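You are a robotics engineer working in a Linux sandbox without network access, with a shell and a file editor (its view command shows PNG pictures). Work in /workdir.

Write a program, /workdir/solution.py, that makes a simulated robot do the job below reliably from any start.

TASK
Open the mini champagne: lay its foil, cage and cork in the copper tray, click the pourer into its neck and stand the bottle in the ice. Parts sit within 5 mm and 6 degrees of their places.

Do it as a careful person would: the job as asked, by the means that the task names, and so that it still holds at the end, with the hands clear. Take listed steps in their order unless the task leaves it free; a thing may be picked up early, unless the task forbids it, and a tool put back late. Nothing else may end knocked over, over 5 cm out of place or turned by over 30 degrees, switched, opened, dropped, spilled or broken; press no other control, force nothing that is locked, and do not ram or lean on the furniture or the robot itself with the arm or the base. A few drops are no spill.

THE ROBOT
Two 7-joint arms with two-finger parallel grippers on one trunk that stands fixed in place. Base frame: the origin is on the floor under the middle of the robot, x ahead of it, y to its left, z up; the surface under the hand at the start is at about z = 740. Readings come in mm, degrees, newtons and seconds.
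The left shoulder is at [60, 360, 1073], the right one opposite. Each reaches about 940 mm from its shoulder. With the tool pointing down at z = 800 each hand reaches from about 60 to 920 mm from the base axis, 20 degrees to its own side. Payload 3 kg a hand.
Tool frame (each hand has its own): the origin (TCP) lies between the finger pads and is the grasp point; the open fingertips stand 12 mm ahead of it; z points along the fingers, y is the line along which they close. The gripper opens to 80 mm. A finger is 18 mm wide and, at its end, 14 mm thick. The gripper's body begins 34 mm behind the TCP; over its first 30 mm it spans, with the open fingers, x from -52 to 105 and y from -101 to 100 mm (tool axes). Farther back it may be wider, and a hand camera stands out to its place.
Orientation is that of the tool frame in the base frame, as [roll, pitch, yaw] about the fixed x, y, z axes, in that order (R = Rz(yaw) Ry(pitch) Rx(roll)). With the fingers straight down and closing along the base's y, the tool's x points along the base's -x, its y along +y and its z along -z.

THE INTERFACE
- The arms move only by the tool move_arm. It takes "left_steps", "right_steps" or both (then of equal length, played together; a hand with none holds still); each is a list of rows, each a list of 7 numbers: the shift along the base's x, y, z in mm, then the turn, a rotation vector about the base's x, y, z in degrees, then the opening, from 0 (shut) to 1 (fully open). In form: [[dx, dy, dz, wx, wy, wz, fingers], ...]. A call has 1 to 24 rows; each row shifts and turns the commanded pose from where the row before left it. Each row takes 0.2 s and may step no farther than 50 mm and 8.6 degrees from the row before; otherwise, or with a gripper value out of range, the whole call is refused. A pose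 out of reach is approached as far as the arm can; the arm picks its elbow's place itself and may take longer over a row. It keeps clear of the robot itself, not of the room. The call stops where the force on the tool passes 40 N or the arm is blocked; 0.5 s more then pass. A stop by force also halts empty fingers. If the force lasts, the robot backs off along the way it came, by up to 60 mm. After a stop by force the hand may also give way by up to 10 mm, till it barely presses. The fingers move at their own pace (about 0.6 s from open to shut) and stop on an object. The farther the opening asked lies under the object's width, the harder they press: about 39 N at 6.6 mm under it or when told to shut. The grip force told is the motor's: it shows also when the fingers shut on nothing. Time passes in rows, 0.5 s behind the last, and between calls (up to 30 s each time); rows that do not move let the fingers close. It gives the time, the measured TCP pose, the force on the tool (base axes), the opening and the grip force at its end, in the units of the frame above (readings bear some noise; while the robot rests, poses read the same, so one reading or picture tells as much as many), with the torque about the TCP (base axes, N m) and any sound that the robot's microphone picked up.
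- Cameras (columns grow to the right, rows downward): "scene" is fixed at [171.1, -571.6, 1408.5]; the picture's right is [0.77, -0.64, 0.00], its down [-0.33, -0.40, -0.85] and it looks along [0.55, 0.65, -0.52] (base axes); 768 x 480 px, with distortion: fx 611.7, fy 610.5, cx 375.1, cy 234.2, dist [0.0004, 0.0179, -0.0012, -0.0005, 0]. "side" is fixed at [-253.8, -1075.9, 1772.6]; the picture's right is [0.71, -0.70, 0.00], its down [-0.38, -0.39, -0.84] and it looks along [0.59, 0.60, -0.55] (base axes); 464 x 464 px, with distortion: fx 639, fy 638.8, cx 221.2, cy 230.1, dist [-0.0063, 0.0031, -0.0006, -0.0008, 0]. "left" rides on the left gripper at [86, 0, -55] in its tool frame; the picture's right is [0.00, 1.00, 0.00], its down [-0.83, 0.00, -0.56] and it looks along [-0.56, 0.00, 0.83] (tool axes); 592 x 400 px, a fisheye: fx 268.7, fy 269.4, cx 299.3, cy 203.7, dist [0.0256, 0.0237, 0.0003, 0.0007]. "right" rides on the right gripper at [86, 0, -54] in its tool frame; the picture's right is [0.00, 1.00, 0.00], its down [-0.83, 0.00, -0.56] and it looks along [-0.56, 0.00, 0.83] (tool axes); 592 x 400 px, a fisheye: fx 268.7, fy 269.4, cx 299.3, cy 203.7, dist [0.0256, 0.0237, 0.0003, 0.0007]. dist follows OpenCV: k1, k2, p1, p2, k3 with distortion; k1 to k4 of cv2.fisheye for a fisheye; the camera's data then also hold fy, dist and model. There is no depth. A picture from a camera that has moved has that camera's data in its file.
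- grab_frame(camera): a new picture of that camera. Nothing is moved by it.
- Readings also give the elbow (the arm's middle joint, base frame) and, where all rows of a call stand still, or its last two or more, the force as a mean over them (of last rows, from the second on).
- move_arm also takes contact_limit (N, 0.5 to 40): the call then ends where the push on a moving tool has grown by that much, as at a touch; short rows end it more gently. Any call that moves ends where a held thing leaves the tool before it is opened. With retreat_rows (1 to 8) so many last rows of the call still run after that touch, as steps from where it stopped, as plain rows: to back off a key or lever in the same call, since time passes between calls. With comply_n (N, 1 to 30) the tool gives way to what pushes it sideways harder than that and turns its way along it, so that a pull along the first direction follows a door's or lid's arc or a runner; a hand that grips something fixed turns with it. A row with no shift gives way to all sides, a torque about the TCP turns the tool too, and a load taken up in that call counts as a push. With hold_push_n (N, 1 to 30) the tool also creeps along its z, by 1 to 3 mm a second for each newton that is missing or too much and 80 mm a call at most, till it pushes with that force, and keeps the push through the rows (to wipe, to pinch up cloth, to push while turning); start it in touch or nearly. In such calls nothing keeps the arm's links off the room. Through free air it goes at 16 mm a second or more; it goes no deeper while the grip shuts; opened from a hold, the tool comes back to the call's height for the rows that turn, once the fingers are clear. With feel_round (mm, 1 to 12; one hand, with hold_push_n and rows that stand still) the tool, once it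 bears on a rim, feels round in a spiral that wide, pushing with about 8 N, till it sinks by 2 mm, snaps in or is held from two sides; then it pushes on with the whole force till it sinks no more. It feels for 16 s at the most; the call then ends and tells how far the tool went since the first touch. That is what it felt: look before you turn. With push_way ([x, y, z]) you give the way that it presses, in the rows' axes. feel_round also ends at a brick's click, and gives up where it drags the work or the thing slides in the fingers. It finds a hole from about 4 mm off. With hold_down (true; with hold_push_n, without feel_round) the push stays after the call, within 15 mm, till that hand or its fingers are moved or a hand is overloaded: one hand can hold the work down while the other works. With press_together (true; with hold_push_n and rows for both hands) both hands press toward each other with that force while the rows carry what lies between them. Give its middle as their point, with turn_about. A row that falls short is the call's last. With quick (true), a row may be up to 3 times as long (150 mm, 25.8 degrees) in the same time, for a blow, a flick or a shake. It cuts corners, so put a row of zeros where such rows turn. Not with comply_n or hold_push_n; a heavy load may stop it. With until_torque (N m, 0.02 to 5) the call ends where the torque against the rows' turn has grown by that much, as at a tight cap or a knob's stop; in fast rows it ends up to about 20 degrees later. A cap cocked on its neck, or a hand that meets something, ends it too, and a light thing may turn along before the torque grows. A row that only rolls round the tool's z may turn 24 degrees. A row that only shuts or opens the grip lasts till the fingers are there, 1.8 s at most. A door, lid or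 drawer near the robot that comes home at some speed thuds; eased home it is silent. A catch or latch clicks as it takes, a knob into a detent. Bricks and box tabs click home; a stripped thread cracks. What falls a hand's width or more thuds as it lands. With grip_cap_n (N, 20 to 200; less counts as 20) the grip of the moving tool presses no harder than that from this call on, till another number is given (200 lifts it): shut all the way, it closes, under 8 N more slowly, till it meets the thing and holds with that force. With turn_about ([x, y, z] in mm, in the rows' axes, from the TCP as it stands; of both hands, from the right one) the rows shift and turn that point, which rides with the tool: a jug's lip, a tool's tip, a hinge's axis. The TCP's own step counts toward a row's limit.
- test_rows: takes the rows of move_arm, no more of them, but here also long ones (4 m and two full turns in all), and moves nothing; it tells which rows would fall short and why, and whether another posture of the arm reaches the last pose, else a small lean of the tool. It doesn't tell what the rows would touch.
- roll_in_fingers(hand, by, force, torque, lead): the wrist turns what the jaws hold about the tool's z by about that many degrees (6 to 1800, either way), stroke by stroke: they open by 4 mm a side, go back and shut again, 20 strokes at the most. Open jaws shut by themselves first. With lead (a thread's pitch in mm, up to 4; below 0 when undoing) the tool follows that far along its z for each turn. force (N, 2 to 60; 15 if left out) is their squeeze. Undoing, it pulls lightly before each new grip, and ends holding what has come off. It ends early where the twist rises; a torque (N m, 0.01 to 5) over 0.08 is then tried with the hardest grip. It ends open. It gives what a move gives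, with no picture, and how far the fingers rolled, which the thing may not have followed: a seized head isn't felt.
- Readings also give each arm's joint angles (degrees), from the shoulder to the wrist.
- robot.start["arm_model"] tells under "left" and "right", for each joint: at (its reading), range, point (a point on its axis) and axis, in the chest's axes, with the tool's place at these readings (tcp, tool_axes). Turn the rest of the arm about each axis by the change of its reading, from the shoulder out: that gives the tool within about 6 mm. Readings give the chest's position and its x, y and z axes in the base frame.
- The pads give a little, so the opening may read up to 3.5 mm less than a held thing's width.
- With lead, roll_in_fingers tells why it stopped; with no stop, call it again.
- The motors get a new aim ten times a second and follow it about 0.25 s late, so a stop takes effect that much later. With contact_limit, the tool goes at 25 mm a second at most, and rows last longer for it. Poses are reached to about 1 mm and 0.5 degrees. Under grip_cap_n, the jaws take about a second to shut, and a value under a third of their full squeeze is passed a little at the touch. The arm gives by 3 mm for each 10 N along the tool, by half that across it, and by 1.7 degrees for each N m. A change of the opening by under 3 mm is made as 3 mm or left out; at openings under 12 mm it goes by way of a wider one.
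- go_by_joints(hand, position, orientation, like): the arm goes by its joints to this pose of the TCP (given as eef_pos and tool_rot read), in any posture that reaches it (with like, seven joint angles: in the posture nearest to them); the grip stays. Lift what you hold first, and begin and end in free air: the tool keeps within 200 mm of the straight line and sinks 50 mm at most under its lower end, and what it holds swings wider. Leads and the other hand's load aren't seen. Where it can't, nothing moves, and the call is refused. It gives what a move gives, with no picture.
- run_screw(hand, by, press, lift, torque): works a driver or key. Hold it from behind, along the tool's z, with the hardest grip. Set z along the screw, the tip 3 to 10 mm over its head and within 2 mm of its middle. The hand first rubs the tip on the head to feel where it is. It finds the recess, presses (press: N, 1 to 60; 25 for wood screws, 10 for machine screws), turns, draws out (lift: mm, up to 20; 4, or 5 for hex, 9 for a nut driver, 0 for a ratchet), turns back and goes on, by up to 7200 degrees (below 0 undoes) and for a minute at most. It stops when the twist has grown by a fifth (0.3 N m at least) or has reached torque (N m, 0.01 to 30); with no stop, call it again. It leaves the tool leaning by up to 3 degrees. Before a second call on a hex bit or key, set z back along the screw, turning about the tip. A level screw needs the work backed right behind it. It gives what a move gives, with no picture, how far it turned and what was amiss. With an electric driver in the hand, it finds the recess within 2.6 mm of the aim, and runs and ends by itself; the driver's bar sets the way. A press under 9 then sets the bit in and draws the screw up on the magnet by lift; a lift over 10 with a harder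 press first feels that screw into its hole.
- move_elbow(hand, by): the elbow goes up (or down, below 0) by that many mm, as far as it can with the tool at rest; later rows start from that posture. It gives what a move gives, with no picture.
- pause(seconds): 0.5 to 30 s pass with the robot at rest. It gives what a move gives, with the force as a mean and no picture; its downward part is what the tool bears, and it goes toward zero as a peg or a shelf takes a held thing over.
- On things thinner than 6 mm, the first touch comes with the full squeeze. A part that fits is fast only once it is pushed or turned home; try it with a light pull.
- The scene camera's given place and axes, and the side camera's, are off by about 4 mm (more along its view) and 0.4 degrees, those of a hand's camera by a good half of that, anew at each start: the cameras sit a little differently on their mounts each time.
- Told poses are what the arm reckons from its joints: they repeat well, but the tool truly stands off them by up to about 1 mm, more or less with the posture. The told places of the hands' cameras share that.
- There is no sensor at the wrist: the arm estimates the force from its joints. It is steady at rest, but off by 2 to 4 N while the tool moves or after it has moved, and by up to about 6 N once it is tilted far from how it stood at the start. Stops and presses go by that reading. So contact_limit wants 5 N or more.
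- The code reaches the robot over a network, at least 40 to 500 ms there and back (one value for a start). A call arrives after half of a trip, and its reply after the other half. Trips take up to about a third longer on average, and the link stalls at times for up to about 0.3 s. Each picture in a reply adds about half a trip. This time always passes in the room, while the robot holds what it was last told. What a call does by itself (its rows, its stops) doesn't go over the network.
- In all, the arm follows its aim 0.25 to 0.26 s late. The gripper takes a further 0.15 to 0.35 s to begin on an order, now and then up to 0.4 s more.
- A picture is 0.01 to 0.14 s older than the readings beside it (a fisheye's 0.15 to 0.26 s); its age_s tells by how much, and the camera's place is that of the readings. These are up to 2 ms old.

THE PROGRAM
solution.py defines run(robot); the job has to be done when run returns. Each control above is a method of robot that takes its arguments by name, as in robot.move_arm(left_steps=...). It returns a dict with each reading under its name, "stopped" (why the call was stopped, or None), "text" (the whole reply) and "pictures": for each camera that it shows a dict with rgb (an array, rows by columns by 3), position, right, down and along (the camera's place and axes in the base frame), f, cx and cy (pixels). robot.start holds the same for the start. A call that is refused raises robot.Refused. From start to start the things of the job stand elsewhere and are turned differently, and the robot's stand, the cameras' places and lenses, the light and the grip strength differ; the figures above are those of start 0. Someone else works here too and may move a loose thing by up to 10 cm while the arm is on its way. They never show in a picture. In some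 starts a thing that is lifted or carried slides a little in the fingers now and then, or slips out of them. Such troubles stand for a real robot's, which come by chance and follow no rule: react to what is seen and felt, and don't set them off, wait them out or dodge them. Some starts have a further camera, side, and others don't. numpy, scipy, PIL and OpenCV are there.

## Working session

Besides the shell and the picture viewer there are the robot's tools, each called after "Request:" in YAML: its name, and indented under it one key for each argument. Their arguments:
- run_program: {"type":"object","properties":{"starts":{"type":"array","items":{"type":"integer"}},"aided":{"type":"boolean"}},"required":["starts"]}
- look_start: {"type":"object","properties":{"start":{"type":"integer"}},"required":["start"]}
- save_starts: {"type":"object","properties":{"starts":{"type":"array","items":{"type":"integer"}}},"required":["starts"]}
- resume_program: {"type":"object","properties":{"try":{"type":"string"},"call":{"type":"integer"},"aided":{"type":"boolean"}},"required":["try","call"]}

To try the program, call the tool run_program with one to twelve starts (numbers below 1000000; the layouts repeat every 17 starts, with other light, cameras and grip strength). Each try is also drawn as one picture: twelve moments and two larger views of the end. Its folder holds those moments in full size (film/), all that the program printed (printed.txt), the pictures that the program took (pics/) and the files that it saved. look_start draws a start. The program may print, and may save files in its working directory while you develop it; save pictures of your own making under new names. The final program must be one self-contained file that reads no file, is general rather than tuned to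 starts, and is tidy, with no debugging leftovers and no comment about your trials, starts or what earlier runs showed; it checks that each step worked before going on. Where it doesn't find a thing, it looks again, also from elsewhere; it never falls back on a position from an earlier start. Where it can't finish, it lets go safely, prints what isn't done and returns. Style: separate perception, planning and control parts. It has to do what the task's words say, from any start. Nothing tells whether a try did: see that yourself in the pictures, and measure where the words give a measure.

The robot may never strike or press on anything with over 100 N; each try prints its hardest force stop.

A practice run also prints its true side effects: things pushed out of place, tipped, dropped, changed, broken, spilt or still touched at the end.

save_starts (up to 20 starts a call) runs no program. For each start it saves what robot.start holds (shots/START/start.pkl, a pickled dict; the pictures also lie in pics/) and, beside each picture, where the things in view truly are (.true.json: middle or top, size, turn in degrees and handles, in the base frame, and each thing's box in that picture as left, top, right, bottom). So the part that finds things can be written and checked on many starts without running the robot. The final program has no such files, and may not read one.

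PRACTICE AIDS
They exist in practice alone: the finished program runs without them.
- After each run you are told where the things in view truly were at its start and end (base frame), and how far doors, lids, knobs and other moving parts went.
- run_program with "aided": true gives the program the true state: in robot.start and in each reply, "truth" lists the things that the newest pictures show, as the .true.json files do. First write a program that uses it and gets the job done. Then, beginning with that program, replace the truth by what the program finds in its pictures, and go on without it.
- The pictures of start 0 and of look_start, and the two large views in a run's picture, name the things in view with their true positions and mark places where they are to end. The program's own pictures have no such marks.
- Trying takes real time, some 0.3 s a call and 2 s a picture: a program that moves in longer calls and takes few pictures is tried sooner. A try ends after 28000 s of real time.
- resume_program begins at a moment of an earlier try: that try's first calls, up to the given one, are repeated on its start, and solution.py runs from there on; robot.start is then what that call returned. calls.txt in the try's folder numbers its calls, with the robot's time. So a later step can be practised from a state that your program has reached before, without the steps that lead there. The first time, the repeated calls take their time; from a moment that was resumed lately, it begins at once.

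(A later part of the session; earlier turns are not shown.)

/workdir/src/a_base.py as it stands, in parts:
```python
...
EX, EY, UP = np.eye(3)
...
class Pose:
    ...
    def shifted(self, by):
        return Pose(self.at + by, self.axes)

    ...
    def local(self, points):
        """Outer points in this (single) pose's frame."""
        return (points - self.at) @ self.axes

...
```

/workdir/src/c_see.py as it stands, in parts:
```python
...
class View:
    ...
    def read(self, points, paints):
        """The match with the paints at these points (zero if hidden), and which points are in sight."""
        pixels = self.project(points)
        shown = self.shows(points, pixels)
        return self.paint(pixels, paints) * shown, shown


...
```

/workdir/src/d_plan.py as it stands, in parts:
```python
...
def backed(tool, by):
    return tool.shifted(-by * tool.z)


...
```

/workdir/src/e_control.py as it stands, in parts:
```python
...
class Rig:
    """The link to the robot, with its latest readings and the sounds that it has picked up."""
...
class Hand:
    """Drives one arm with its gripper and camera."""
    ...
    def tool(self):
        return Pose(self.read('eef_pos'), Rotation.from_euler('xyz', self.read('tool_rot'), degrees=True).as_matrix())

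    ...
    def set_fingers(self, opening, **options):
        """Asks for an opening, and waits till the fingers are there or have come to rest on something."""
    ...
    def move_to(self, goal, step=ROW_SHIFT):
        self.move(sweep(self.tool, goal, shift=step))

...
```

```bash
cd /workdir && sed -n 350,690p src/d_plan.py
```

```text
                cost, posture = self.follow(joints, path, width, load, spare=1.5)
                cost += (height - low) / 400 + long_way * 0.3
                if cost < best[0]:
                    best = cost, path, posture
                if best[0] < (height - low) / 400 + 0.5:
                    return best
        return best

    def swing_clear(self, joints, goal, width):
        """Whether the arm can go straight by its joints from one posture to the other."""
        if self.arm.strain(goal) >= 2:
            return False
        postures = np.linspace(joints, goal, 3 + int(np.abs(goal - joints).max() / 4))
        tools, outreach = self.arm.forward(postures)[0], self.outreach(postures)
        straight = np.linspace(tools.at[0], tools.at[-1], len(postures))
        return (np.linalg.norm(tools.at - straight, axis=1).max() < 170 and tools.at[:, 2].min() > straight[:, 2].min() - 35
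                and outreach.max() < max(outreach[0] + 1, 0)
                and self.arm_gap(postures).min() > SWING_GAP and hand_gap(self.solids, tools, width).min() > SWING_GAP)

    def swings(self, first, last, width, choices):
        """Postures by which the arm can swing from one posture to the other, or None; so many stops between are tried."""
        if self.swing_clear(first, last, width):
            return [last]
        chance = np.random.default_rng(0)
        stops = first + chance.uniform(-0.1, 1.1, (1500, 1)) * (last - first) + chance.normal(0, (30, 15, 8, 15, 20, 15, 15), (1500, 7))
        stops += chance.normal(0, 25, (1500, 1)) * (1, 0, -1, 0, 0, 0, 0)
        stops = stops[np.isfinite(self.arm.strain(stops)) & (self.outreach(stops) < max(self.outreach(first), 0))]
        stops = stops[np.argsort(np.linalg.norm(stops - first, axis=1) + np.linalg.norm(stops - last, axis=1))]
        early, late = [], []
        for stop in stops[:choices]:
            leaves, arrives = self.swing_clear(first, stop, width), self.swing_clear(stop, last, width)
            if leaves and arrives:
                return [stop, last]
            for a, b in [(stop, b) for b in late[:8] if leaves] + [(a, stop) for a in early[:8] if arrives]:
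                if self.swing_clear(a, b, width):
                    return [a, b, last]
            early += [stop] * int(leaves)
            late += [stop] * int(arrives)

    def ways_out(self, joints, width):
        """Paths from this posture into free air, each with the posture at its end."""
        tool = self.arm.forward(joints)[0]
        home = unit((self.arm.shoulder - tool.at) * (1, 1, 0))
        for height, back in ((220, 0), (280, 0), (280, 70), (160, 0), (340, 70), (220, 100), (340, 150), (280, -70), (0, 0)):
            high = at_least(tool, TABLE + height)
            end = high.shifted(back * home)
            if hand_gap(self.solids, end[None], width)[0] > SWING_GAP:
                for path in (sweep(tool, high) + sweep(high, end), sweep(tool, end)):
                    cost, posture = self.follow(joints, path, width)
                    if cost < np.inf and self.arm_gap(posture) > SWING_GAP:
                        yield path, posture
                        break

    def journey(self, joints, posture, width):
        """How an empty hand gets into a posture: legs that are lists of poses, or postures to swing to."""
        if self.arm.swing and joints[1] < 1:
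            # The elbow is behind the shoulder; it comes over the top while the arm is turned inward.
            stops = [np.array([*arm, 0, 70, joints[6]]) for arm in ((-15, -20, 78, 128), (77, 3, -5, 124))]
            if all(self.swing_clear(a, b, width) for a, b in zip([joints] + stops, stops)):
                return stops + self.journey(stops[-1], posture, width)
        start, goal = self.arm.forward(joints)[0], self.arm.forward(posture)[0]
        cost, path, reached = self.route(joints, start, goal, width)
        if cost < 2.5 and np.abs(reached - posture).max() < (8 if self.arm.swing else 20):
            return [path]
        pairs = list(product(*[islice(self.ways_out(end, width), 3) for end in (joints, posture)]))
        for choices in (0, 500):
            for (leaving, first), (arriving, last) in pairs[::4] if choices else pairs:
                if stops := self.swings(first, last, width, choices):
                    return [leaving, *stops, arriving[-2::-1] + [goal]]
        if path is None:
            raise NoWay(f'the {self.arm.side} arm has no clear way')
        return [path]

    def stations(self, tools, width):
        """Costs and postures for tool poses by thing, by spin about the thing's axis and by hold.

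        Where the thing lies on its side, only the spins with a level closing line count.
        """
        slant = np.abs(tools.axes[..., 2, 1])
        level = (slant < slant.min(1, keepdims=True) + 0.02) & (tools.z[..., 2] < 0.05)
        costs, postures = np.full(level.shape, np.inf), np.zeros(level.shape + (7,))
        costs[level], postures[level] = self.rate(tools[level], width)
        costs += 0.5 * (1 + tools.z[..., 2])
        if self.arm.side == 'left':     # it comes from its own side and leaves the middle to the right arm
            costs += 3 * (1 - tools.z @ towards(-55))
        return costs, postures

    def pickings(self, things, held, grip):
        tools = things[:, None, None] @ SPINS[:, None] @ held.inverse()
        costs, postures = self.stations(tools, grip.opening)
        return tools, costs + np.array(grip.spin_costs)[:, None], postures

    def placings(self, shape, held, goal, width):
        """Tool poses, costs and postures at a goal, by place and lean, by spin and by hold; and the place of each."""
        places = self.places(goal)[:, None, None]
        level = places @ SPINS[:, None] @ held.inverse()
        variants = [level] + [leant(level, shape, places, lean) for lean in goal.leans]
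        tools = Pose(np.concatenate([v.at for v in variants]), np.concatenate([v.axes for v in variants]))
        leaning = np.repeat([0] + [0.2 + np.hypot(*lean) / 14 for lean in goal.leans], len(places))
        foot = (CAMERA.inverse() @ held).at - goal.rise * (tools.axes @ CAMERA.axes)[..., 2, :]
        unseen = angle_between(unit(foot), UP) > 42
        costs, postures = self.stations(tools, width)
        return tools, costs + leaning[:, None, None] + 1.5 * unseen, postures, np.tile(np.arange(len(places)), len(variants))

    def onward(self, shape, grip, things, goal):
        """For each pose of a thing and each of SPINS: the cost of bringing it from there to the goal."""
        held, hold_costs = grip.holds(shape)
        picking = self.pickings(things, held, grip)[1]
        usable, count = np.isfinite(picking).any((0, 1)), len(HEADINGS)
        if not usable.any():
            return np.full((len(things), count), np.inf)
        _, placing, _, sites = self.placings(shape, held[usable], goal, grip.opening)
        after = np.array([np.min(placing + np.roll(goal.costs[sites], spin, 1)[..., None], (0, 1)) for spin in range(count)])
        picking = (picking + hold_costs)[..., usable]
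        return np.array([np.min(np.roll(picking, -spin, 1) + after, (1, 2)) for spin in range(count)]).T

    def carriage(self, joints, start, place, load, rise):
        """The cost of carrying a load to a place and leaving it there, and the way to above that place."""
        width, above = load.grip.opening, place.shifted(rise * UP)
        cost, path, joints = self.route(joints, start, above, width, load)
        for leg in (sweep(above, place, shift=20), sweep(place, backed(place, load.grip.standoff), shift=20)):
            if cost < np.inf:
                more, joints = self.follow(joints, leg, width)
                cost = max(cost, more)
        return cost, path

    def transfer(self, shape, pose, grip, goal):
        """The best way to take a thing for this goal, or None."""
        held, hold_costs = grip.holds(shape)
        picks, pick_costs, postures = (a[0] for a in self.pickings(pose[None], held, grip))
        for hold in np.flatnonzero(np.isfinite(pick_costs).any(0)):
            shut = finger_skin(width_across(shape, held[hold].inverse().at[2]) - 3)
            pick_costs[clearance(self.solids, picks[:, hold], shut) < 0, hold] = np.inf
        usable = np.flatnonzero(np.isfinite(pick_costs).any(0))
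        if not len(usable):
            return None
        places, place_costs, end_postures, sites = self.placings(shape, held[usable], goal, grip.opening)
        spin, hold = np.nonzero(np.isfinite(pick_costs))
        site, end_spin, end_hold = np.nonzero(np.isfinite(place_costs))
        i, j = np.nonzero(hold[:, None] == usable[end_hold])
        picks, places = picks[spin, hold], places[site, end_spin, end_hold]
        costs = (pick_costs[spin, hold] + hold_costs[hold])[i] + place_costs[site, end_spin, end_hold][j]
        costs += travel(postures[spin, hold][i], end_postures[site, end_spin, end_hold][j])
        costs += goal.costs[sites[site[j]], end_spin[j] - spin[i]]
        best, tried = None, {}
        for k in np.argsort(costs)[:np.isfinite(costs).sum()]:
            if sum(tried.values()) >= 60 or (best and (costs[k] > best.cost - 0.3 or sum(tried.values()) >= 16)):
                break
            ends = ('pick', i[k]), ('place', j[k])
            if any(tried.get(end, 0) >= 2 for end in ends):
                continue
            tried.update({end: tried.get(end, 0) + 1 for end in ends})
            pick, posture, load = picks[i[k]], postures[spin[i[k]], hold[i[k]]], Load(shape, held[hold[i[k]]], grip)
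            lifted = pick.shifted(grip.lift * UP)
            reach_cost, waiting = self.follow(posture, sweep(pick, backed(pick, grip.standoff), shift=17), grip.opening)
            lift_cost, raised = self.follow(posture, sweep(pick, lifted), grip.opening)
            if reach_cost + lift_cost < np.inf:
                cost = costs[k] + max(reach_cost, lift_cost, self.carriage(raised, lifted, places[j[k]], load, goal.rise)[0]) / 2
                if cost < (best.cost if best else np.inf):
                    best = Transfer(replace(load, held=pick.inverse() @ pose), goal, pick, waiting, cost)
        return best

    def delivery(self, joints, tool, load, goal):
        """Where the held thing is to be let go, in the goal's frame, and the way to above there."""
        places, costs, postures, sites = self.placings(load.shape, load.held[None], goal, load.grip.opening)
        places, costs = places.flat(), (costs + goal.costs[sites, :, None] + travel(joints, postures)).ravel()
        best = np.inf, None, None
        for k in np.argsort(costs)[:min(np.isfinite(costs).sum(), 14)]:
            if costs[k] < best[0] - 0.3:
                cost, path = self.carriage(joints, tool, places[k], load, goal.rise)
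                best = min(best, (costs[k] + cost / 2, places[k] @ load.held, path), key=lambda way: way[0])
        if best[0] == np.inf:
            raise NoWay(f'there is no clear way to put down the {load.shape.name}')
        return self.frames.get(goal.anchor, Pose()).inverse() @ best[1], best[2]

    def sidesteps(self, joints, tool, load, steps):
        """The paths for those of the steps that the hand can make with its load."""
        paths = (sweep(tool, tool.shifted(step)) for step in steps)
        return (path for path in paths if self.follow(joints, path, load.grip.opening, load)[0] < np.inf)

    def tow(self, tray, place):
        """The best way to take the tray by its bucket for sliding it to another place, or None."""
        (height, radius), width = WALL_GRIP.spots[0], WALL_GRIP.opening
        headings, tilts, sides = lattice(HEADINGS, WALL_GRIP.tilts, (-90, 90)).T
        grasps = Pose(radius * towards(headings + sides) + (TRAY.bucket_x, 0, height), hand_frame(headings, tilts))
        grasps = grasps[clearance(TRAY.solids, grasps, BODY_SKIN, -np.inf) > 2 * LEAST_GAP]
        picks, ends = tray @ grasps, place @ grasps
        (costs, postures), (end_costs, _) = self.rate(picks, width), self.rate(ends, width)
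        # The fingers pass on little torque, so they should be on the line of the friction under the tray.
        start, end = (pose.place(TRAY.weight_centre[None])[0] for pose in (tray, place))
        arc = TRAY.bearing_radius * np.radians(wrap(place.yaw - tray.yaw))
        lever = (TRAY.bearing_radius * arc + np.cross(start - picks.at, end - start)[:, 2]) / np.hypot(level_distance(start, end), arc)
        costs += end_costs + (lever / 30) ** 2 + 1 + picks.z[:, 2]
        for k in np.argsort(costs)[:min(np.isfinite(costs).sum(), 30)]:
            rise, waiting = self.follow(postures[k], sweep(picks[k], backed(picks[k], WALL_GRIP.standoff)), width)
            slide, _ = self.follow(postures[k], sweep(picks[k], ends[k]) + sweep(ends[k], backed(ends[k], WALL_GRIP.standoff)), width)
            if rise + slide < np.inf:
                return Transfer(Load(TRAY, grasps[k].inverse(), WALL_GRIP), None, picks[k], waiting, costs[k])

    def lookout(self, target, distance, used, fronts):
        """A posture from which the camera sees the target: from one of `fronts`, and away from the places already used."""
        headings, tilts = lattice(HEADINGS, (25, 10, -10, -35, -60)).T
        axes = hand_frame(headings, tilts) @ CAMERA.axes
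        cameras = Pose(target - distance * axes[..., 2], axes)
        costs, postures = self.rate(cameras @ CAMERA.inverse(), FULL_OPENING)
        for solid in self.solids:
            costs += 3 * np.array([solid.entry(camera.at, camera.z) < distance - 30 for camera in cameras])
        for eye in used:
            costs += 2 * ramp(np.linalg.norm(cameras.at - eye, axis=1), distance / 2, 0)
        costs += (angle_between(-cameras.z[:, None], fronts).min(1) / 40) ** 2
        if costs.min() == np.inf:
            raise NoWay('there is no place to look from')
        return postures[costs.argmin()]


def spread_out(costs, count, apart):
    """The indices of the cheapest points of AREA that lie at least `apart` from each other."""
    costs, chosen = costs.copy(), []
    while len(chosen) < count and costs.min() < np.inf:
        chosen.append(costs.argmin())
        costs[level_distance(AREA, AREA[chosen[-1]]) < apart] = np.inf
    return np.array(chosen, int)


def shortfall(value, wanted, scale):
    return np.maximum((wanted - value) / scale, 0) ** 2


def free_spin(places, costs, rise, anchor=None):
    return Goal(places, np.zeros((len(places), len(HEADINGS))) + np.reshape(costs, (-1, 1)), rise, anchor)


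def filling_cost(arm, solids, tray):
    """How hard it is for an arm to put the parts into the tray at this pose; under 1 if it has many good ways for each."""
    planner, total = Planner(arm, solids + [solid.moved(tray) for solid in TRAY.solids], {TRAY: tray}), 0.0
    for part in PARTS:
        held, hold_costs = GRIPS[part].holds(part)
        steep = (IN_TRAY[part] @ held.inverse()).z[:, 2] < -0.6
        costs = planner.placings(part, held[steep], tray_goal(part, False), GRIPS[part].opening)[1] + hold_costs[steep]
        total += 1 / (0.05 + np.exp(-2 * costs).sum())
        planner.solids += [solid.moved(tray @ IN_TRAY[part]) for solid in part.solids]
    return total


def tray_in_reach(scene, arm):
    """Where the tray is to be slid, a little, so that the arm reaches the parts' places; None if it may stay."""
    tray, solids = scene.pose(TRAY), scene.solids(TRAY, BOTTLE, *PARTS)
    best = filling_cost(arm, solids, tray) - 1, None
    if best[0] < 0:
        return None
    room, rim = scene.room(TRAY).reshape(len(AREA_X), -1), appearance_of(TRAY).track

    def gap(pose):
        cells = np.clip(np.rint((pose.place(rim) - AREA[0])[:, :2] / CELL).astype(int), 0, np.array(room.shape) - 1)
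        return room[tuple(cells.T)].min()

    nearer = bearing(arm.shoulder - tray.at)
    for spin in np.linspace(-TRAY_TURN, TRAY_TURN, 5):
        places = (Pose(tray.at + share * TRAY_SHIFT * towards(nearer + aside), about(UP, spin) @ tray.axes)
                  for share in (1, 0.5) for aside in (0, -25, 25, -50, 50))
        for place in islice((place for place in places if gap(place) >= min(gap(tray), 20)), 1):
            cost = filling_cost(arm, solids, place) + 0.4 * abs(spin) / TRAY_TURN
            best = min(best, (cost, place), key=lambda way: way[0])
    return best[1]


def work_goal(scene, shoulder):
    """Where the bottle may be opened: in easy reach of the arm at `shoulder`, and out of that arm's ways."""
    reach = level_distance(AREA, shoulder)
    costs = shortfall(-reach, -690, 60) + shortfall(reach, 520, 60) + level_distance(AREA, scene.pose(BOTTLE).at) / 400
    for site in [scene.pose(POURER).at] + [(scene.pose(TRAY) @ place).at for place in IN_TRAY.values()]:
        way = (site - shoulder) * (1, 1, 0)
        nearest = shoulder + np.outer(np.clip((AREA - shoulder) @ way / (way @ way), 0, 1), way)
        aside = level_distance(AREA, nearest) * np.sign(np.cross(way, AREA - shoulder)[:, 2])
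        costs += shortfall(aside, 180, 60)
    room = scene.room(BOTTLE)
    costs += np.where(room < 45, np.inf, shortfall(room, 70, 30))
    spots = spread_out(costs, 16, 25)
    return free_spin(Pose(AREA[spots]), costs[spots], HOVER)


def staging_spots(scene, thing, near, shoulder, others):
    """Free spots of the table at which a thing may be set down to be taken in another way."""
    reach, room = level_distance(AREA, shoulder), scene.room(thing)
    costs = shortfall(-reach, -640, 60) + shortfall(reach, 500, 60) + level_distance(AREA, near) / 500
    costs += np.where(room < 50, np.inf, shortfall(room, 90, 40)) + shortfall(scene.clutter_distance(), 170, 50)
    costs += shortfall(np.min([solid.distance(AREA + 60 * UP) for solid in others], axis=0), 150, 50)
    in_place = thing is BOTTLE and room[level_distance(AREA, near).argmin()] > 35
    return [near * (1, 1, 0) + TABLE * UP] * int(in_place) + list(AREA[spread_out(costs, 3, 70)])


def rest_goal(shape, spots):
    """Any way of putting a thing down at these spots."""
    ways = [np.eye(3)[None]] + [HEAD_DOWN[None], about(UP, HEADINGS) @ about(EY, 90)] * (shape in SMALL)
    return free_spin(join([shape.resting(spot, axes, TABLE) for spot in spots for axes in ways]), 0, HOVER)


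def tray_goal(thing, keep_yaw):
    costs = np.where(HEADINGS == 0, 0, np.inf if keep_yaw else 0)[None]
    if thing is BOTTLE:
        return Goal(IN_TRAY[thing][None], costs, TRAY.bucket_top - TRAY.well_floor + HOVER, TRAY)
    return Goal(IN_TRAY[thing][None], costs, TRAY.bucket_top + 4, TRAY, tuple((0, lean) for lean in (-6, 6, -12, 12, -18, 18, -23, 23)))


NECK_GOAL = free_spin(Pose(UP * SEATS[POURER, BOTTLE])[None], 0, 42, BOTTLE)


def stopovers(planner, shape, pose, grip, goal, spots):
    """Goals on the table, standing or lying, from which a thing can be taken anew for its goal."""
    upright, lying = planner.places(goal).axes[0], about(UP, HEADINGS) @ about(EY, 90)
    for spot in spots:
        stand = goal
        if shape is not POURER:     # it cannot stand by itself
            standing = shape.resting(spot, upright[None], TABLE)
            stand = Goal(standing, planner.onward(shape, grip, standing, goal), HOVER)
            if np.isinf(goal.costs).any():
                stand.costs += (wrap(HEADINGS) / 70) ** 2
            if pose.z @ upright[:, 2] < 0.7:
                stand.leans = tuple((lean, 0) for lean in (-8, 8, -16, 16, -23, 23))
            yield stand
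        if shape in SMALL:
            settled = shape.resting(spot, about(UP, HEADINGS) @ about(EY, shape.tilts[0]), TABLE)
            yield free_spin(shape.resting(spot, lying, TABLE), planner.onward(shape, grip, settled, stand).min(1), HOVER)


def plan_transfer(planner, shape, pose, grip, goal, spots):
    """The next move that brings a thing towards its goal: directly, or by way of the table."""
    best = planner.transfer(shape, pose, grip, replace(goal, leans=()))
    if goal.leans and (best is None or best.cost > 1.5):
        best = planner.transfer(shape, pose, grip, goal) or best
    if best:
        return replace(best, goal=goal)
    transfers = (planner.transfer(shape, pose, grip, stop) for stop in stopovers(planner, shape, pose, grip, goal, spots))
    return next(filter(None, transfers), None)
```

```bash
cd /workdir && cat dev/tail.py; cat lg.sh; cat dev/ed.py; cat build.sh; ls runs/ | tail -12
```

```text
# ---- dev tail (not part of the final program)
import time as _t, pickle as _pk, traceback as _tb
np.set_printoptions(precision=1, suppress=True, linewidth=200)
_NAMES = {'chiller tray': 'tray', 'mini champagne bottle': 'bottle', 'gold foil': 'foil', 'wire cage': 'cage', 'small cork': 'cork', 'copper pourer': 'pourer', 'bottle leaflet': 'leaflet'}
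_S = dict(n=0, pics=0, truth={}, job=None, t0=_t.process_time(), log=open('log.txt', 'w'), snaps=[])
def _log(*a):
    print(*a, file=_S['log'], flush=True)
def _desc(t):
    h = bearing(t.axes[:, 1]) - 90
    return f"{t.at} h{wrap(h):.0f} t{np.degrees(np.arctan2(t.z @ towards(h), -t.z[2])):.0f} l{np.degrees(np.arcsin(t.axes[2, 1])):.0f}"
def _truth(r):
    for t in r.get('truth') or []:
        _S['truth'][_NAMES.get(t['name'], t['name'])] = t
_S['last'] = {}
def _watch(r):
    job = _S['job']
    for t in r.get('truth') or []:
        if t['name'] not in _NAMES: continue
        n = _NAMES[t['name']]; c = np.array(t['centre'], float)
        if n in ('foil', 'cage', 'cork') and any(p.name == n for p in job.scene.bases): continue
        hands = [h for h in (job.left, job.right) if h.load and h.load.shape.name == n and h.holding]
        if not hands and n == 'pourer' and job.right.load and job.right.load.shape.name == 'bottle': hands = [job.right]
        if hands: key = (hands[0].side, id(hands[0].load)); v = hands[0].tool.local(c)
        else: key = None; v = c
        old = _S['last'].get(n)
        if old and old[0] == key and np.linalg.norm(v - old[1]) < 2: continue
        if old and old[0] == key: _log(f"    !! {n} {'SLID in ' + key[0] if key else 'MOVED'} by {v - old[1]} now {c} yaw {t.get('yaw')} tilt {t.get('tilt')}")
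        _S['last'][n] = key, v
_call = Rig.call
def _c(self, control, **a):
    _S['n'] += 1
    try: r = _call(self, control, **a)
    except Setback as e: _log('  REFUSED', control, e); raise
    _watch(self.reading)
    if control != 'pause':
        side = a.get('hand') or ('left' if 'left_steps' in a else 'right'); R = self.reading; h = getattr(_S['job'], side)
        opts = {k: v for k, v in a.items() if k not in ('left_steps', 'right_steps', 'hand', 'position', 'orientation', 'like', 'push_way')}
        _log(f"  #{_S['n']} {R['time']:.0f}s {side[0]} {'J' if 'hand' in a else len(a[side + '_steps'])} {opts or ''} {_desc(h.tool)} F{h.read('force')} w{h.width}/{h.read('grip_force'):.0f} q{h.joints.round().astype(int)}",
             f"dq{np.abs(h.joints - a['like']).max():.0f}" if 'like' in a else '', r or '', *[l for l in R['text'].splitlines() if l.startswith('heard')])
    return r
Rig.call = _c
def _p(self, camera):
    self.call('pause', seconds=0.5); _S['n'] += 1; _S['pics'] += 1
    r = self.robot.grab_frame(camera=camera); _S['truth'] = {}; _truth(r); job = _S['job']; h = getattr(job, camera); sc = job.scene
    _log(f"  #{_S['n']} picture {_S['pics']} {camera}")
    def P(p): return (np.array(p.at), np.array(p.axes))
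    _S['snaps'].append(dict(n=_S['n'], side=camera, reading={k: v for k, v in self.reading.items() if k != 'pictures'}, mount=P(h.mount_error), truth=dict(_S['truth']),
        poses={k.name: P(v) for k, v in sc.poses.items()}, bases={k.name: v.name for k, v in sc.bases.items()}, bare=sc.bare.astype(np.int8),
        load=h.load and (h.load.shape.name, P(h.load.held)), picture={k: v for k, v in r['pictures'][camera].items()}))
    return r['pictures'][camera]
Rig.picture = _p
def _err(thing, pose):
    t = _S['truth'].get('pourer' if thing is STAND else thing.name)
    if not t or thing is LEAFLET: return ''
    mid = pose.at if thing in (TRAY, STAND) else pose.at + pose.z * {'bottle': 190}.get(thing.name, getattr(thing, 'length', 0)) / 2
    return f"ERR {mid - t['centre']} yaw {wrap(pose.yaw - t['yaw']):.1f} tilt {angle_between(pose.z, UP):.1f}/{t.get('tilt')}"
def _wrap(cls, name, show):
    f = getattr(cls, name)
    def g(self, *a, **k):
        t = _t.process_time()
        try: r = f(self, *a, **k)
        except (NoWay, Setback) as e: _log(f'    {name} raised {e!r} ({_t.process_time() - t:.1f}s)'); raise
        _log(f'    {name}', show(self, r, *a), f'({_t.process_time() - t:.1f}s)'); return r
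    setattr(cls, name, g)
def _seen(s, r, thing, *a): return f"{thing.name} {r} " + (f"{s.poses[thing].at} y{s.poses[thing].yaw:.1f} z{s.poses[thing].z} {_err(thing, s.poses[thing])}" if r else '')
_wrap(Scene, 'confirm', _seen); _wrap(Scene, 'find', _seen)
_wrap(Scene, 'label_is_clear', lambda s, r: r)
_wrap(Hand, 'lower', lambda s, r, *a: f'{r:.1f}')
_wrap(Scene, 'misplacement', lambda s, r, thing: f'{thing.name} {r:.1f} views {len(s.sightings.get(thing, []))}')
_wrap(Job, 'approach', lambda s, r, hand, thing, plan: f"{thing.name} cost {r.cost:.1f} pick {_desc(r.pick)} anchor {r.goal and r.goal.anchor and r.goal.anchor.name}")
_wrap(Job, 'carry', lambda s, r, *a: _desc(r))
_wrap(Planner, 'journey', lambda s, r, *a: [len(l) if isinstance(l, list) else 'J' for l in r])
_wrap(Planner, 'delivery', lambda s, r, *a: len(r[1]))
_init = Job.__init__
def _i(self, robot): _S['job'] = self; _init(self, robot); _truth(robot.start)
Job.__init__ = _i
_run = run
def run(robot):
    try: _run(robot)
    except Exception: _log(_tb.format_exc()); print(_tb.format_exc()[-900:])
    _pk.dump(dict(snaps=_S['snaps'], start={k: v for k, v in robot.start.items() if k != 'pictures'}), open('snaps.pkl', 'wb'))
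    print(f"calls {_S['n']} pictures {_S['pics']} cpu {_t.process_time() - _S['t0']:.0f}s time {_S['job'].rig.reading['time']:.0f}s")
import resource as _rs
_run2 = run
def run(robot):
    _run2(robot); print('rss', _rs.getrusage(_rs.RUSAGE_SELF).ru_maxrss // 1024)
_ct = cage_twist
def cage_twist(pose, view):
    r = _ct(pose, view); t = _S['truth'].get('cage'); _log(f"    twist {r} " + (f"err {wrap(pose.yaw + r - t['yaw']):.1f}" if t else '')); return r
_run3 = run
def run(robot):
    _run3(robot)
    if not robot.start.get('truth'): return
    T = {}
    for s in _S['snaps']: T.update(s['truth'])
    for t in robot.grab_frame(camera='scene').get('truth') or []: T[_NAMES.get(t['name'], t['name'])] = t
    tray = Pose(T['tray']['centre'], about(UP, T['tray']['yaw']))
    out = [f"{p.name} {level_distance(tray.local(np.array(T[p.name]['centre'], float)), IN_TRAY[p].at):.1f}/z{T[p.name]['centre'][2]:.0f}/t{T[p.name].get('tilt')}" for p in (*PARTS, BOTTLE) if p.name in T]
    line = 'SCORE ' + ' '.join(out) + ' yaws ' + ' '.join(f"{wrap(T[n]['yaw'] - T['tray']['yaw']):.0f}" for n in ('cage', 'bottle') if n in T) + f" pourer z{T['pourer']['centre'][2]:.0f}"
    print(line); _log(line)
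#!/bin/bash
# lg.sh RUN [from_line] : condensed log without plain moves
f=$(ls -d /workdir/runs/$1* | head -1)/log.txt
tail -n +${2:-1} $f | grep -v "picture\|journey \[\|delivery [0-9]" | grep -v "^  #.*\] *$" | grep -v "^  #.*dq[0-9] *$" | sed 's/ z\[[^]]*\]//; s/array//g; s/; the commanded pose.*one//; s/ q\[[^]]*\]//; s/(.\..s)$//; s/the force on the tool changed by as much as was asked/touch/; s/  */ /g' | cut -c1-170
def sub(f,a,b,n=1):
    s=open(f).read(); assert s.count(a)>=1,(f,a); open(f,'w').write(s.replace(a,b) if n==0 else s.replace(a,b,n))
def cut(f,a,b,new):
    s=open(f).read(); i=s.index(a); j=s.index(b,i) if b else len(s); open(f,'w').write(s[:i]+new+s[j:])
A,K,S,P,C,J=['/workdir/src/'+n+'.py' for n in ('a_base','b_kit','c_see','d_plan','e_control','f_job')]
#!/bin/bash
# build.sh [dev]: concatenates src/*.py (and the dev tail) into solution.py
cd /workdir; cat src/*.py > solution.py; [ "$1" = dev ] && cat dev/tail.py >> solution.py; [ -n "$2" ] && cat "$2" >> solution.py
python -c "import ast;ast.parse(open('solution.py').read())" && wc -l solution.py
048_start122
048_start125
048_start128
049_start128
050_start111
050_start113
050_start116
050_start122
050_start128
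050_start129
050_start130
050_start131
```

```bash
cd /workdir && ./lg.sh 050_start130 | tail -n 70; cat runs/050_start130/printed.txt
```

```text
 approach foil cost 0.6 pick [580.6 130.2 943.5] h-50 t-15 l-0 anchor tray 
 #44 111s r 2 [580.7 130. 954.3] h-50 t-16 l-0 F[-0.3 0.6 0.6] w34.4/18 heard: pop
 confirm tray True [766.8 -70.7 740. ] y-95.5 ERR [ 0.8 0.3 -48. ] yaw -0.5 tilt 0.0/0 
 carry [ 797.8 -113.9 777. ] h-76 t-15 l-0 
 lower -0.4 
 confirm foil True [ 798.3 -113. 744. ] y-75.6 ERR [1.3 0. 0. ] yaw -2.6 tilt 0.0/0 
 misplacement foil 0.6 views 1 
 label_is_clear False 
 confirm bottle True [580.5 128. 740.1] y-50.2 ERR [ 1.4 -2. 0.1] yaw -2.2 tilt 0.1/0 
 label_is_clear True 
 label_is_clear True 
 confirm bottle True [580.5 128. 740.1] y-50.2 ERR [ 1.3 -1.7 0.1] yaw -2.2 tilt 0.2/0 
 approach cage cost 0.6 pick [580.2 128.6 944.1] h130 t-0 l0 anchor tray 
 #79 186s r 13 [579.5 128.7 999.3] h130 t-1 l0 F[ 1.6 1.6 -1.3] w30.0/36 heard: pop
 confirm tray True [766.7 -71.1 740. ] y-95.6 ERR [ 0.7 -0.1 -48. ] yaw -0.6 tilt 0.0/0 
 twist 3.0 err 0.5
 carry [ 782.4 -168.1 773. ] h81 t0 l0 
 lower -0.1 
 confirm cage True [ 782.5 -167.8 744. ] y-95.7 ERR [ 0.5 -0.8 0.5] yaw 1.3 tilt 0.0/0 
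 misplacement cage 1.5 views 1 
 confirm bottle True [579.9 128.8 739.6] y-50.2 ERR [ 0.8 -0.9 -0.4] yaw -2.2 tilt 0.2/0 
 approach cork cost 3.8 pick [576.5 126.9 945.6] h40 t45 l-0 anchor None (21.0s)
 #102 254s r 12 [575.1 128. 986.6] h40 t45 l0 F[1.8 3.2 0.7] w24.4/36 heard: pop
 carry [ 609.6 -288.5 757. ] h50 t-45 l-0 
 #105 265s r 20 {'contact_limit': 5} [ 609.7 -288.8 758.1] h50 t-45 l0 F[-0.5 0.9 -1.7] w24.4/36 stopped in row 20 (right hand): touch; the commanded pose now lies on the
 lower 1.1 
 confirm cork True [ 589.7 -317.2 748.4] y-45.5 ERR [-0.6 -0.6 0.6] yaw -7.5 tilt 76.0/76 
 confirm cork True [ 589.9 -317.4 748.4] y-45.0 ERR [-0.5 -0.7 0.6] yaw -7.0 tilt 76.0/76 
 approach cork cost 3.0 pick [ 589.7 -317.5 757.7] h45 t29 l-1 anchor None 
 !! cork MOVED by [ 0. 1. 42.] now [ 602. -304. 794.] yaw -38.0 tilt 77
 carry [ 600.3 -319.5 776.1] h-126 t-59 l0 
 #122 313s r 19 {'contact_limit': 5} [ 600.6 -319.7 777.5] h-126 t-59 l0 F[-0.2 2.5 2.6] w14.5/36 stopped in row 19 (right hand): touch; the commanded pose now lies on th
 lower 1.4 
 confirm cork True [ 601.7 -320.3 774. ] y144.2 ERR [ 1.7 -0.3 0. ] yaw 24.2 tilt 180.0/180 
 #128 326s r J [ 588.7 -321.1 959.9] h4 t15 l-0 F[ 1.3 0.5 -1.2] w42.4/0 dq25 
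 confirm cork True [ 601.6 -320.1 774. ] y144.2 ERR [ 1.6 -0.1 0. ] yaw 24.2 tilt 180.0/180 
 approach cork cost 0.4 pick [ 601.6 -320.1 772. ] h4 t15 l-0 anchor tray 
 !! cork MOVED by [-1. 0. 41.] now [ 599. -320. 798.] yaw 119.0 tilt 179
 confirm tray True [766.5 -71.3 740. ] y-95.6 ERR [ 0.5 -0.3 -48. ] yaw -0.6 tilt 0.0/0 
 carry [ 725.3 -132.6 776. ] h24 t15 l-0 
 #140 355s r 20 {'contact_limit': 5} [ 725.9 -133. 777. ] h24 t15 l-0 F[1. 1. 1.3] w14.7/36 stopped in row 19 (right hand): touch; the commanded pose now lies on the row'
 lower 1.0 
 confirm cork True [ 724.2 -134.2 778. ] y164.3 ERR [ 0.2 -0.2 0. ] yaw 28.3 tilt 180.0/180 
 misplacement cork 1.6 views 1 
 confirm stand True [586.2 -40.9 740. ] y-0.0 ERR [ 1.2 -0.9 -37. ] yaw 90.0 tilt 0.0/0 
 approach pourer cost 0.3 pick [586.2 -40.9 781. ] h-150 t0 l0 anchor bottle 
 !! pourer MOVED by [ 0. -1. 46.] now [585. -41. 823.] yaw -90.0 tilt 0
 confirm bottle True [581.4 129.8 740.1] y-50.2 ERR [ 2.1 -0.9 0.1] yaw -2.2 tilt 0.3/0 
 carry [580.7 130.5 950.1] h-140 t-0 l0 
 lower 1.8 
 #163 406s r 10 {'hold_push_n': 21} [581.4 131.7 951.8] h-140 t-1 l0 F[-3.6 -3.1 21. ] w25.6/36 heard: snap
 confirm tray True [766.1 -71.4 740. ] y-95.5 ERR [ 0.1 -0.4 -48. ] yaw -0.5 tilt 0.0/0 
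 confirm foil True [ 798.4 -113.5 744. ] y-75.6 ERR [ 1.4 -0.5 0. ] yaw -2.6 tilt 0.0/0 
 confirm cage True [ 782.6 -167.9 744. ] y-95.7 ERR [ 0.6 -0.9 0.5] yaw 1.3 tilt 0.0/0 
 confirm cork True [ 723.6 -134.5 778. ] y164.3 ERR [-0.4 -0.5 0. ] yaw 28.3 tilt 180.0/180 
 misplacement foil 0.8 views 2 
 misplacement cage 1.0 views 2 
 misplacement cork 2.2 views 2 
 !! pourer MOVED by [9. 7. 0.] now [588. 138. 946.] yaw -87.0 tilt 0
 !! bottle MOVED by [-34. 62. 0.] now [554. 200. 835.] yaw -45.0 tilt 0
 !! pourer MOVED by [-34. 63. 0.] now [554. 201. 946.] yaw -80.0 tilt 0
 label_is_clear False 
 confirm bottle True [567.8 152.1 739.5] y-160.2 ERR [ 14.5 -48.7 -0.5] yaw -115.2 tilt 0.5/0 
 label_is_clear False 
 confirm bottle False 
 find bottle True [553.6 199.9 740.4] y-24.0 ERR [-0.3 -0.8 0.4] yaw 21.0 tilt 0.2/0 
 label_is_clear False 
 confirm bottle True [553.8 199.7 740. ] y-46.0 ERR [ 0. -0.9 -0. ] yaw -1.0 tilt 0.3/0 
 approach raised NoWay('there is no way to take the bottle') (28.1s)
SCORE foil 1.0/z765/t0 cage 1.0/z761/t0 cork 2.0/z761/t180 bottle 306.9/z835/t0 yaws -2 50 pourer z946
Stopped, since there is no way to take the bottle. Not done: stand the bottle in the ice; see that the pourer still holds; see that the parts are in place; move the hands clear.
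calls 191 pictures 27 cpu 97s time 495s
rss 406
SCORE foil 1.0/z765/t0 cage 1.0/z761/t0 cork 2.0/z761/t180 bottle 306.9/z835/t0 yaws -2 50 pourer z946
```

```bash
cd /workdir && grep -n "^  #16[3-9]\|^  #17[0-9]\|^  #18[0-2]\|!!" runs/050_start130/log.txt | tail -n 28 | cut -c1-200; grep "^  #.* l " runs/050_start130/log.txt | cut -c1-190
```

```text
29:    !! bottle MOVED by [-1.  0. 24.] now [668. 194. 859.] yaw -52.0 tilt 0
149:    !! cork MOVED by [ 0.  1. 42.] now [ 602. -304.  794.] yaw -38.0 tilt 77
172:    !! cork MOVED by [-1.  0. 41.] now [ 599. -320.  798.] yaw 119.0 tilt 179
198:    !! pourer MOVED by [ 0. -1. 46.] now [585. -41. 823.] yaw -90.0 tilt 0
211:  #163 406s r 10 {'hold_push_n': 21} [581.4 131.7 951.8] h-140 t-1 l0 F[-3.6 -3.1 21. ] w25.6/36 q[  38   36    7   84   -5   60 -173]   heard: snap
212:  #164 408s r 3  [580.7 131.2 951.6] h-140 t-1 l0 F[-2.8 -0.2 14. ] w25.6/36 q[  38   36    8   84   -6   59 -174]  
213:  #165 410s r 3  [580.8 130.9 951.6] h-140 t-0 l0 F[-1.1  1.2  8.1] w25.6/36 q[  38   36    8   84   -6   60 -174]  
214:  #166 411s r 3  [580.8 130.6 951.4] h-140 t-0 l0 F[-2.2  0.9  1.6] w25.6/36 q[  38   36    8   84   -6   60 -174]  
215:  #167 413s r 1  [581.1 129.8 950.3] h-140 t-0 l0 F[0.1 1.4 0. ] w42.6/0 q[  37   36    8   84   -6   60 -174]  
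216:  #168 415s r 5  [ 580.4  129.9 1001.1] h-140 t-0 l0 F[1.4 2.2 0. ] w42.6/0 q[  37   34    8   81   -5   65 -174]  
218:  #169 417s r 1  [ 580.2  131.5 1019.1] h-140 t-0 l0 F[-0.3  2.1 -1.4] w42.6/0 q[  37   33    9   79   -5   68 -174]  
219:  #170 423s r J  [ 683.5 -114.6 1020. ] h0 t10 l-0 F[ 1.9  0.5 -0.5] w42.6/0 q[ 24  19  -2 103  -5  49  25] dq2 
220:  #171 425s r 3  [ 683.1 -114.5  921.1] h-0 t10 l0 F[0.2 0.5 1.4] w42.6/0 q[ 24  27  -2 107  -5  36  26]  
221:  #173 picture 24 right
229:    !! pourer MOVED by [9. 7. 0.] now [588. 138. 946.] yaw -87.0 tilt 0
230:  #174 429s l 1  [578.9 130.8 824. ] h120 t-90 l-0 F[ 0.2 -3.5  2.4] w79.6/0 q[ 33  40 -23 134 137  94  16]  
231:    !! bottle MOVED by [-34.  62.   0.] now [554. 200. 835.] yaw -45.0 tilt 0
232:    !! pourer MOVED by [-34.  63.   0.] now [554. 201. 946.] yaw -80.0 tilt 0
233:  #175 432s l 7  [542.4 195.8 823.9] h120 t-90 l-0 F[ 2.5 -5.2  2.3] w79.6/0 q[ 30  40 -28 140 129 102  13]  
236:  #176 434s r 2  [ 683.1 -115.   959.3] h-0 t10 l0 F[3.2 0.7 2.3] w42.6/0 q[ 23  23  -1 106  -4  41  25]  
237:  #177 438s r J  [633.  -16.5 960. ] h110 t25 l-0 F[ 0.8  0.8 -0.5] w42.6/0 q[  24   27    2  100   30   55 -102] dq3 
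238:  #178 439s r 2  [633.1 -15.7 911.4] h110 t25 l-0 F[2.7 1.3 0.9] w42.6/0 q[  23   31    3  101   31   50 -105]  
239:  #180 picture 25 right
243:  #181 444s r 2  [633.  -16.3 959.1] h110 t25 l0 F[-0.2 -0.2 -0.8] w42.6/0 q[  23   27    3  100   30   54 -102]  
244:  #182 450s r J  [354.9  69.4 960. ] h-0 t25 l0 F[2.7 2.2 1.3] w42.6/0 q[ 58   1   0 138 -41  34  92] dq0 
  #13 44s l J  [ 287.7  -40.4 1030.6] h-51 t-10 l22 F[1.2 1.1 0.9] w80.0/0 q[-14 -19  77 128  -1  70  12] dq1 
  #14 47s l J  [208.4 -95.2 995.6] h-62 t-16 l3 F[ 0.7  0.1 -1.9] w80.0/0 q[ 77   3  -5 124   0  70  11] dq0 
  #15 50s l J  [ 536.3  -63.5 1099.5] h30 t-55 l-47 F[-1.2 -1.   0.8] w80.0/0 q[ 72  20 -51 106  78  83   4] dq5 
  #16 53s l J  [ 713.7  256.6 1038.9] h93 t-83 l-16 F[-2.  -2.9  1. ] w80.0/0 q[ 28  40 -47 100 103 109  34] dq0 
  #17 55s l J  [634.  260.1 900.1] h117 t-90 l-0 F[ 2.4 -1.3  2.4] w80.0/0 q[ 27  37 -37 128 120 100  28] dq1 
  #18 57s l 3  [635.1 260.5 821.9] h117 t-90 l-0 F[ 1.1 -2.7  2.2] w80.0/0 q[ 23  49 -32 122 123 104  24]  
  #21 61s l 1  [634.7 260.4 823.3] h117 t-90 l-0 F[ 1.6 -2.4  2. ] w80.0/0 q[ 23  49 -32 123 124 104  24]  
  #22 65s l 15 {'contact_limit': 7.0} [669.2 194.6 823.8] h117 t-90 l-0 F[-1.2 -2.3  3.2] w80.0/0 q[ 27  50 -28 117 130  96  26]  
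  #23 67s l 1 {'grip_cap_n': 200} [668.9 194.1 824. ] h117 t-90 l0 F[-0.8 -3.3  8.2] w54.6/36 q[ 27  49 -28 117 130  96  26]  
  #24 68s l 1 {'grip_cap_n': 200} [668.9 194.  824.1] h117 t-90 l-0 F[ 1.3 -2.   6.7] w54.6/36 q[ 27  49 -28 117 130  96  26]  
  #25 71s l 9  [668.6 194.1 848.2] h117 t-90 l-0 F[ 0.  -1.3 -3.3] w54.6/36 q[ 27  46 -29 119 128  95  27]  
  #26 73s l 4  [578.8 131.4 848.5] h120 t-90 l-0 F[ 1.2 -0.4 -1.2] w54.6/36 q[ 34  36 -24 136 136  92  17]  
  #27 74s l 1  [580.2 131.4 847.7] h120 t-90 l0 F[-0.2 -0.5 -0.6] w54.8/36 q[ 34  37 -24 135 136  93  18]  
  #28 76s l 1 {'contact_limit': 7.0} [579.6 129.9 844.7] h120 t-90 l-0 F[ 0.4 -1.2 -0.1] w54.8/36 q[ 34  37 -24 135 136  93  17]  
  #29 81s l 20 {'contact_limit': 5} [580.  130.1 824.2] h120 t-90 l0 F[ 0.1 -0.8  0.9] w54.8/36 q[ 34  41 -24 134 137  95  17]  
  #30 82s l 1  [580.  130.  824.1] h120 t-90 l0 F[-0.2 -1.3  5.5] w60.9/0 q[ 34  41 -24 134 137  95  17]  
  #31 84s l 1  [579.8 130.3 824.1] h120 t-90 l-0 F[ 0.  -1.6  5.7] w54.6/36 q[ 34  41 -24 134 137  95  17]  
  #32 86s l 1  [579.8 130.4 824.1] h120 t-90 l-0 F[-0.6 -2.   8. ] w54.6/36 q[ 34  41 -24 134 137  95  17]  
  #174 429s l 1  [578.9 130.8 824. ] h120 t-90 l-0 F[ 0.2 -3.5  2.4] w79.6/0 q[ 33  40 -23 134 137  94  16]  
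  #175 432s l 7  [542.4 195.8 823.9] h120 t-90 l-0 F[ 2.5 -5.2  2.3] w79.6/0 q[ 30  40 -28 140 129 102  13]  
```

```bash
cd /workdir && ls runs/050_start130 runs/050_start130/film runs/050_start130/pics | head -70; sed -n 170,192p runs/050_start130/calls.txt | cut -c1-200
```

```text
runs/050_start130:
calls.txt
film
film.png
log.txt
pics
printed.txt
snaps.pkl
solution.py

runs/050_start130/film:
00_0s.png
01_44s.png
02_65s.png
03_95s.png
04_119s.png
05_145s.png
06_181s.png
07_233s.png
08_297s.png
09_370s.png
10_434s.png
11_496s.png

runs/050_start130/pics:
000_left.json
000_left.png
000_right.json
000_right.png
000_scene.json
000_scene.png
000_side.json
000_side.png
002_left.json
002_left.png
004_right.json
004_right.png
007_left.json
007_left.png
009_right.json
009_right.png
013_right.json
013_right.png
026_left.json
026_left.png
047_right.json
047_right.png
073_right.json
073_right.png
082_right.json
082_right.png
089_right.json
089_right.png
095_right.json
095_right.png
105_right.json
105_right.png
107_right.json
107_right.png
115_right.json
115_right.png
122_right.json
122_right.png
136_right.json
136_right.png
142_right.json
142_right.png
156_right.json
156_right.png
162_right.json
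170 422.9 s go_by_joints
171 424.6 s move_arm
172 426.1 s pause
173 426.7 s grab_frame
174 429.2 s move_arm
175 431.6 s move_arm
176 433.7 s move_arm
177 438.0 s go_by_joints
178 439.4 s move_arm
179 441.0 s pause
180 441.5 s grab_frame
181 443.9 s move_arm
182 449.8 s go_by_joints
183 451.5 s move_arm
184 453.1 s pause
185 453.6 s grab_frame
186 457.0 s move_arm
187 463.1 s go_by_joints
188 464.5 s move_arm
189 466.1 s pause
190 466.7 s grab_frame
191 494.8 s move_arm
192 495.5 s grab_frame
```

View /workdir/runs/050_start130/film.png

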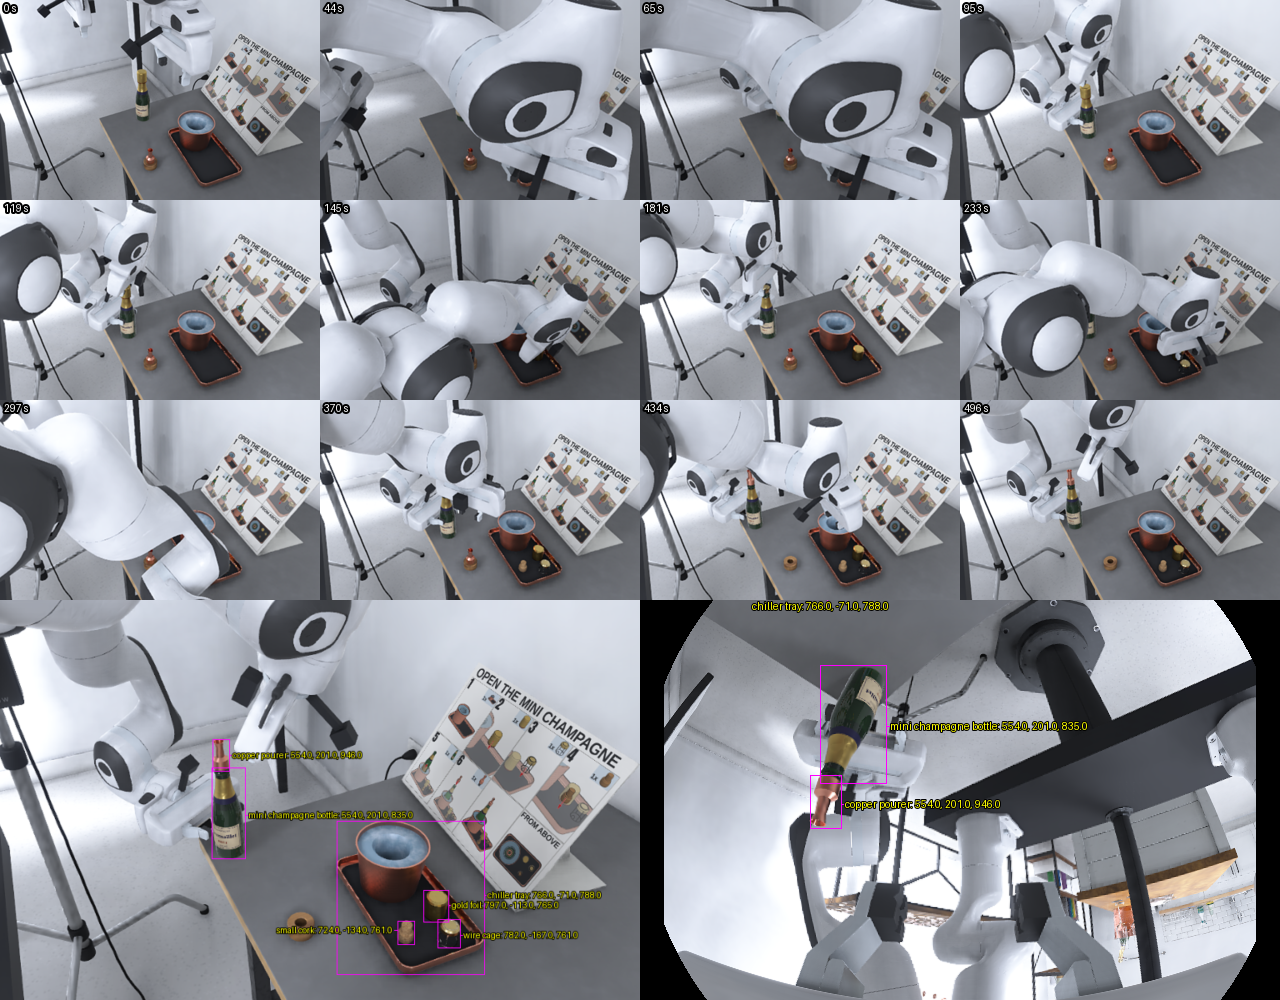

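```bash
cd /workdir && cat > dev/y40.py <<'EOF'

def run(robot):
    rig = Rig(robot); L = Hand(rig, 'left')
    def show(tag):
        r = robot.grab_frame(camera='left')
        T = {t['name']: t for t in r['truth']}
        b = T.get('mini champagne bottle')
        print(tag, 'w', L.width, 'F', L.read('force'), 'g', L.read('grip_force'), b and L.tool.local(np.array(b['centre'], float)).round(1), b and (b['yaw'], b.get('tilt')), [k for k in b.keys()] if tag == 'start' else '')
    show('start')
    for w in (58, 62, 68, 80):
        L.set_fingers(w); show(f'open{w}')
    L.set_fingers(0); show('shut')
    L.set_fingers(80); show('open80')
    L.move_to(L.tool.shifted(6 * UP), 3); show('up6')
    L.move_to(L.tool.shifted(-12 * UP), 3); show('down12')
    L.move_to(backed(L.tool, 10), 3); show('back10')
EOF
./build.sh x dev/y40.py
```

```text
2254 solution.py
```

Request:
resume_program:
  try: "050_start130"
  call: 173
  aided: true

```text
start 130: the program ran to its end; ended at 451 s after 20 calls; force stops 0; side effects: none; picture: runs/051_start130/film.png
truly, at the start (base frame, mm): chiller tray middle [766.0, -71.0, 788.0], turned -95.0 degrees; mini champagne bottle middle [669.0, 194.0, 835.0], turned -52.0 degrees; gold foil middle [669.0, 194.0, 932.0], turned -52.0 degrees; copper pourer middle [585.0, -40.0, 777.0], turned -90.0 degrees
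truly, at the end (base frame, mm): chiller tray middle [766.0, -71.0, 788.0], turned -95.0 degrees; mini champagne bottle middle [579.0, 133.0, 835.0], turned -52.0 degrees; gold foil middle [797.0, -113.0, 765.0], turned -73.0 degrees; wire cage middle [782.0, -167.0, 761.0], turned -97.0 degrees; small cork middle [724.0, -134.0, 761.0], turned 136.0 degrees; copper pourer middle [579.0, 133.0, 946.0], turned -87.0 degrees; bottle leaflet middle [1047.0, 24.0, 873.0], turned -98.0 degrees
start w 54.6 F [ 0.4 -2.6  4.4] g 35.6 [11.   0.1 -0. ] (-48.0, 0) ['name', 'centre', 'size', 'yaw', 'tilt', 'foot_top_z']
open58 w 57.5 F [ 0.6 -2.9  3.3] g 0.0 [11.  -1.  -1.8] (-52.0, 0) 
open62 w 61.5 F [ 0.6 -3.   3.3] g 0.0 [10.9 -1.  -1.9] (-52.0, 0) 
open68 w 67.6 F [ 0.5 -2.9  3.4] g 0.1 [10.9 -1.  -1.8] (-52.0, 0) 
open80 w 79.6 F [ 0.7 -3.   3.5] g 0.0 [10.9 -1.  -1.9] (-52.0, 0) 
shut w 55.2 F [ 1.  -2.5  3.1] g 36.4 [10.9  0.8 -1.4] (-52.0, 0) 
open80 w 80.0 F [ 0.6 -3.   3.1] g 0.0 [10.8 -0.6 -1.8] (-52.0, 0) 
up6 w 80.0 F [ 0.6 -2.   2.5] g 0.0 [ 5.3 -1.  -2. ] (-52.0, 0) 
down12 w 80.0 F [ 0.6 -1.1  3.9] g 0.1 [17.1 -0.8 -1.6] (-52.0, 0) 
back10 w 80.0 F [ 0.5 -3.6  2.9] g 0.0 [17.  -0.4  8. ] (-52.0, 0)
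```

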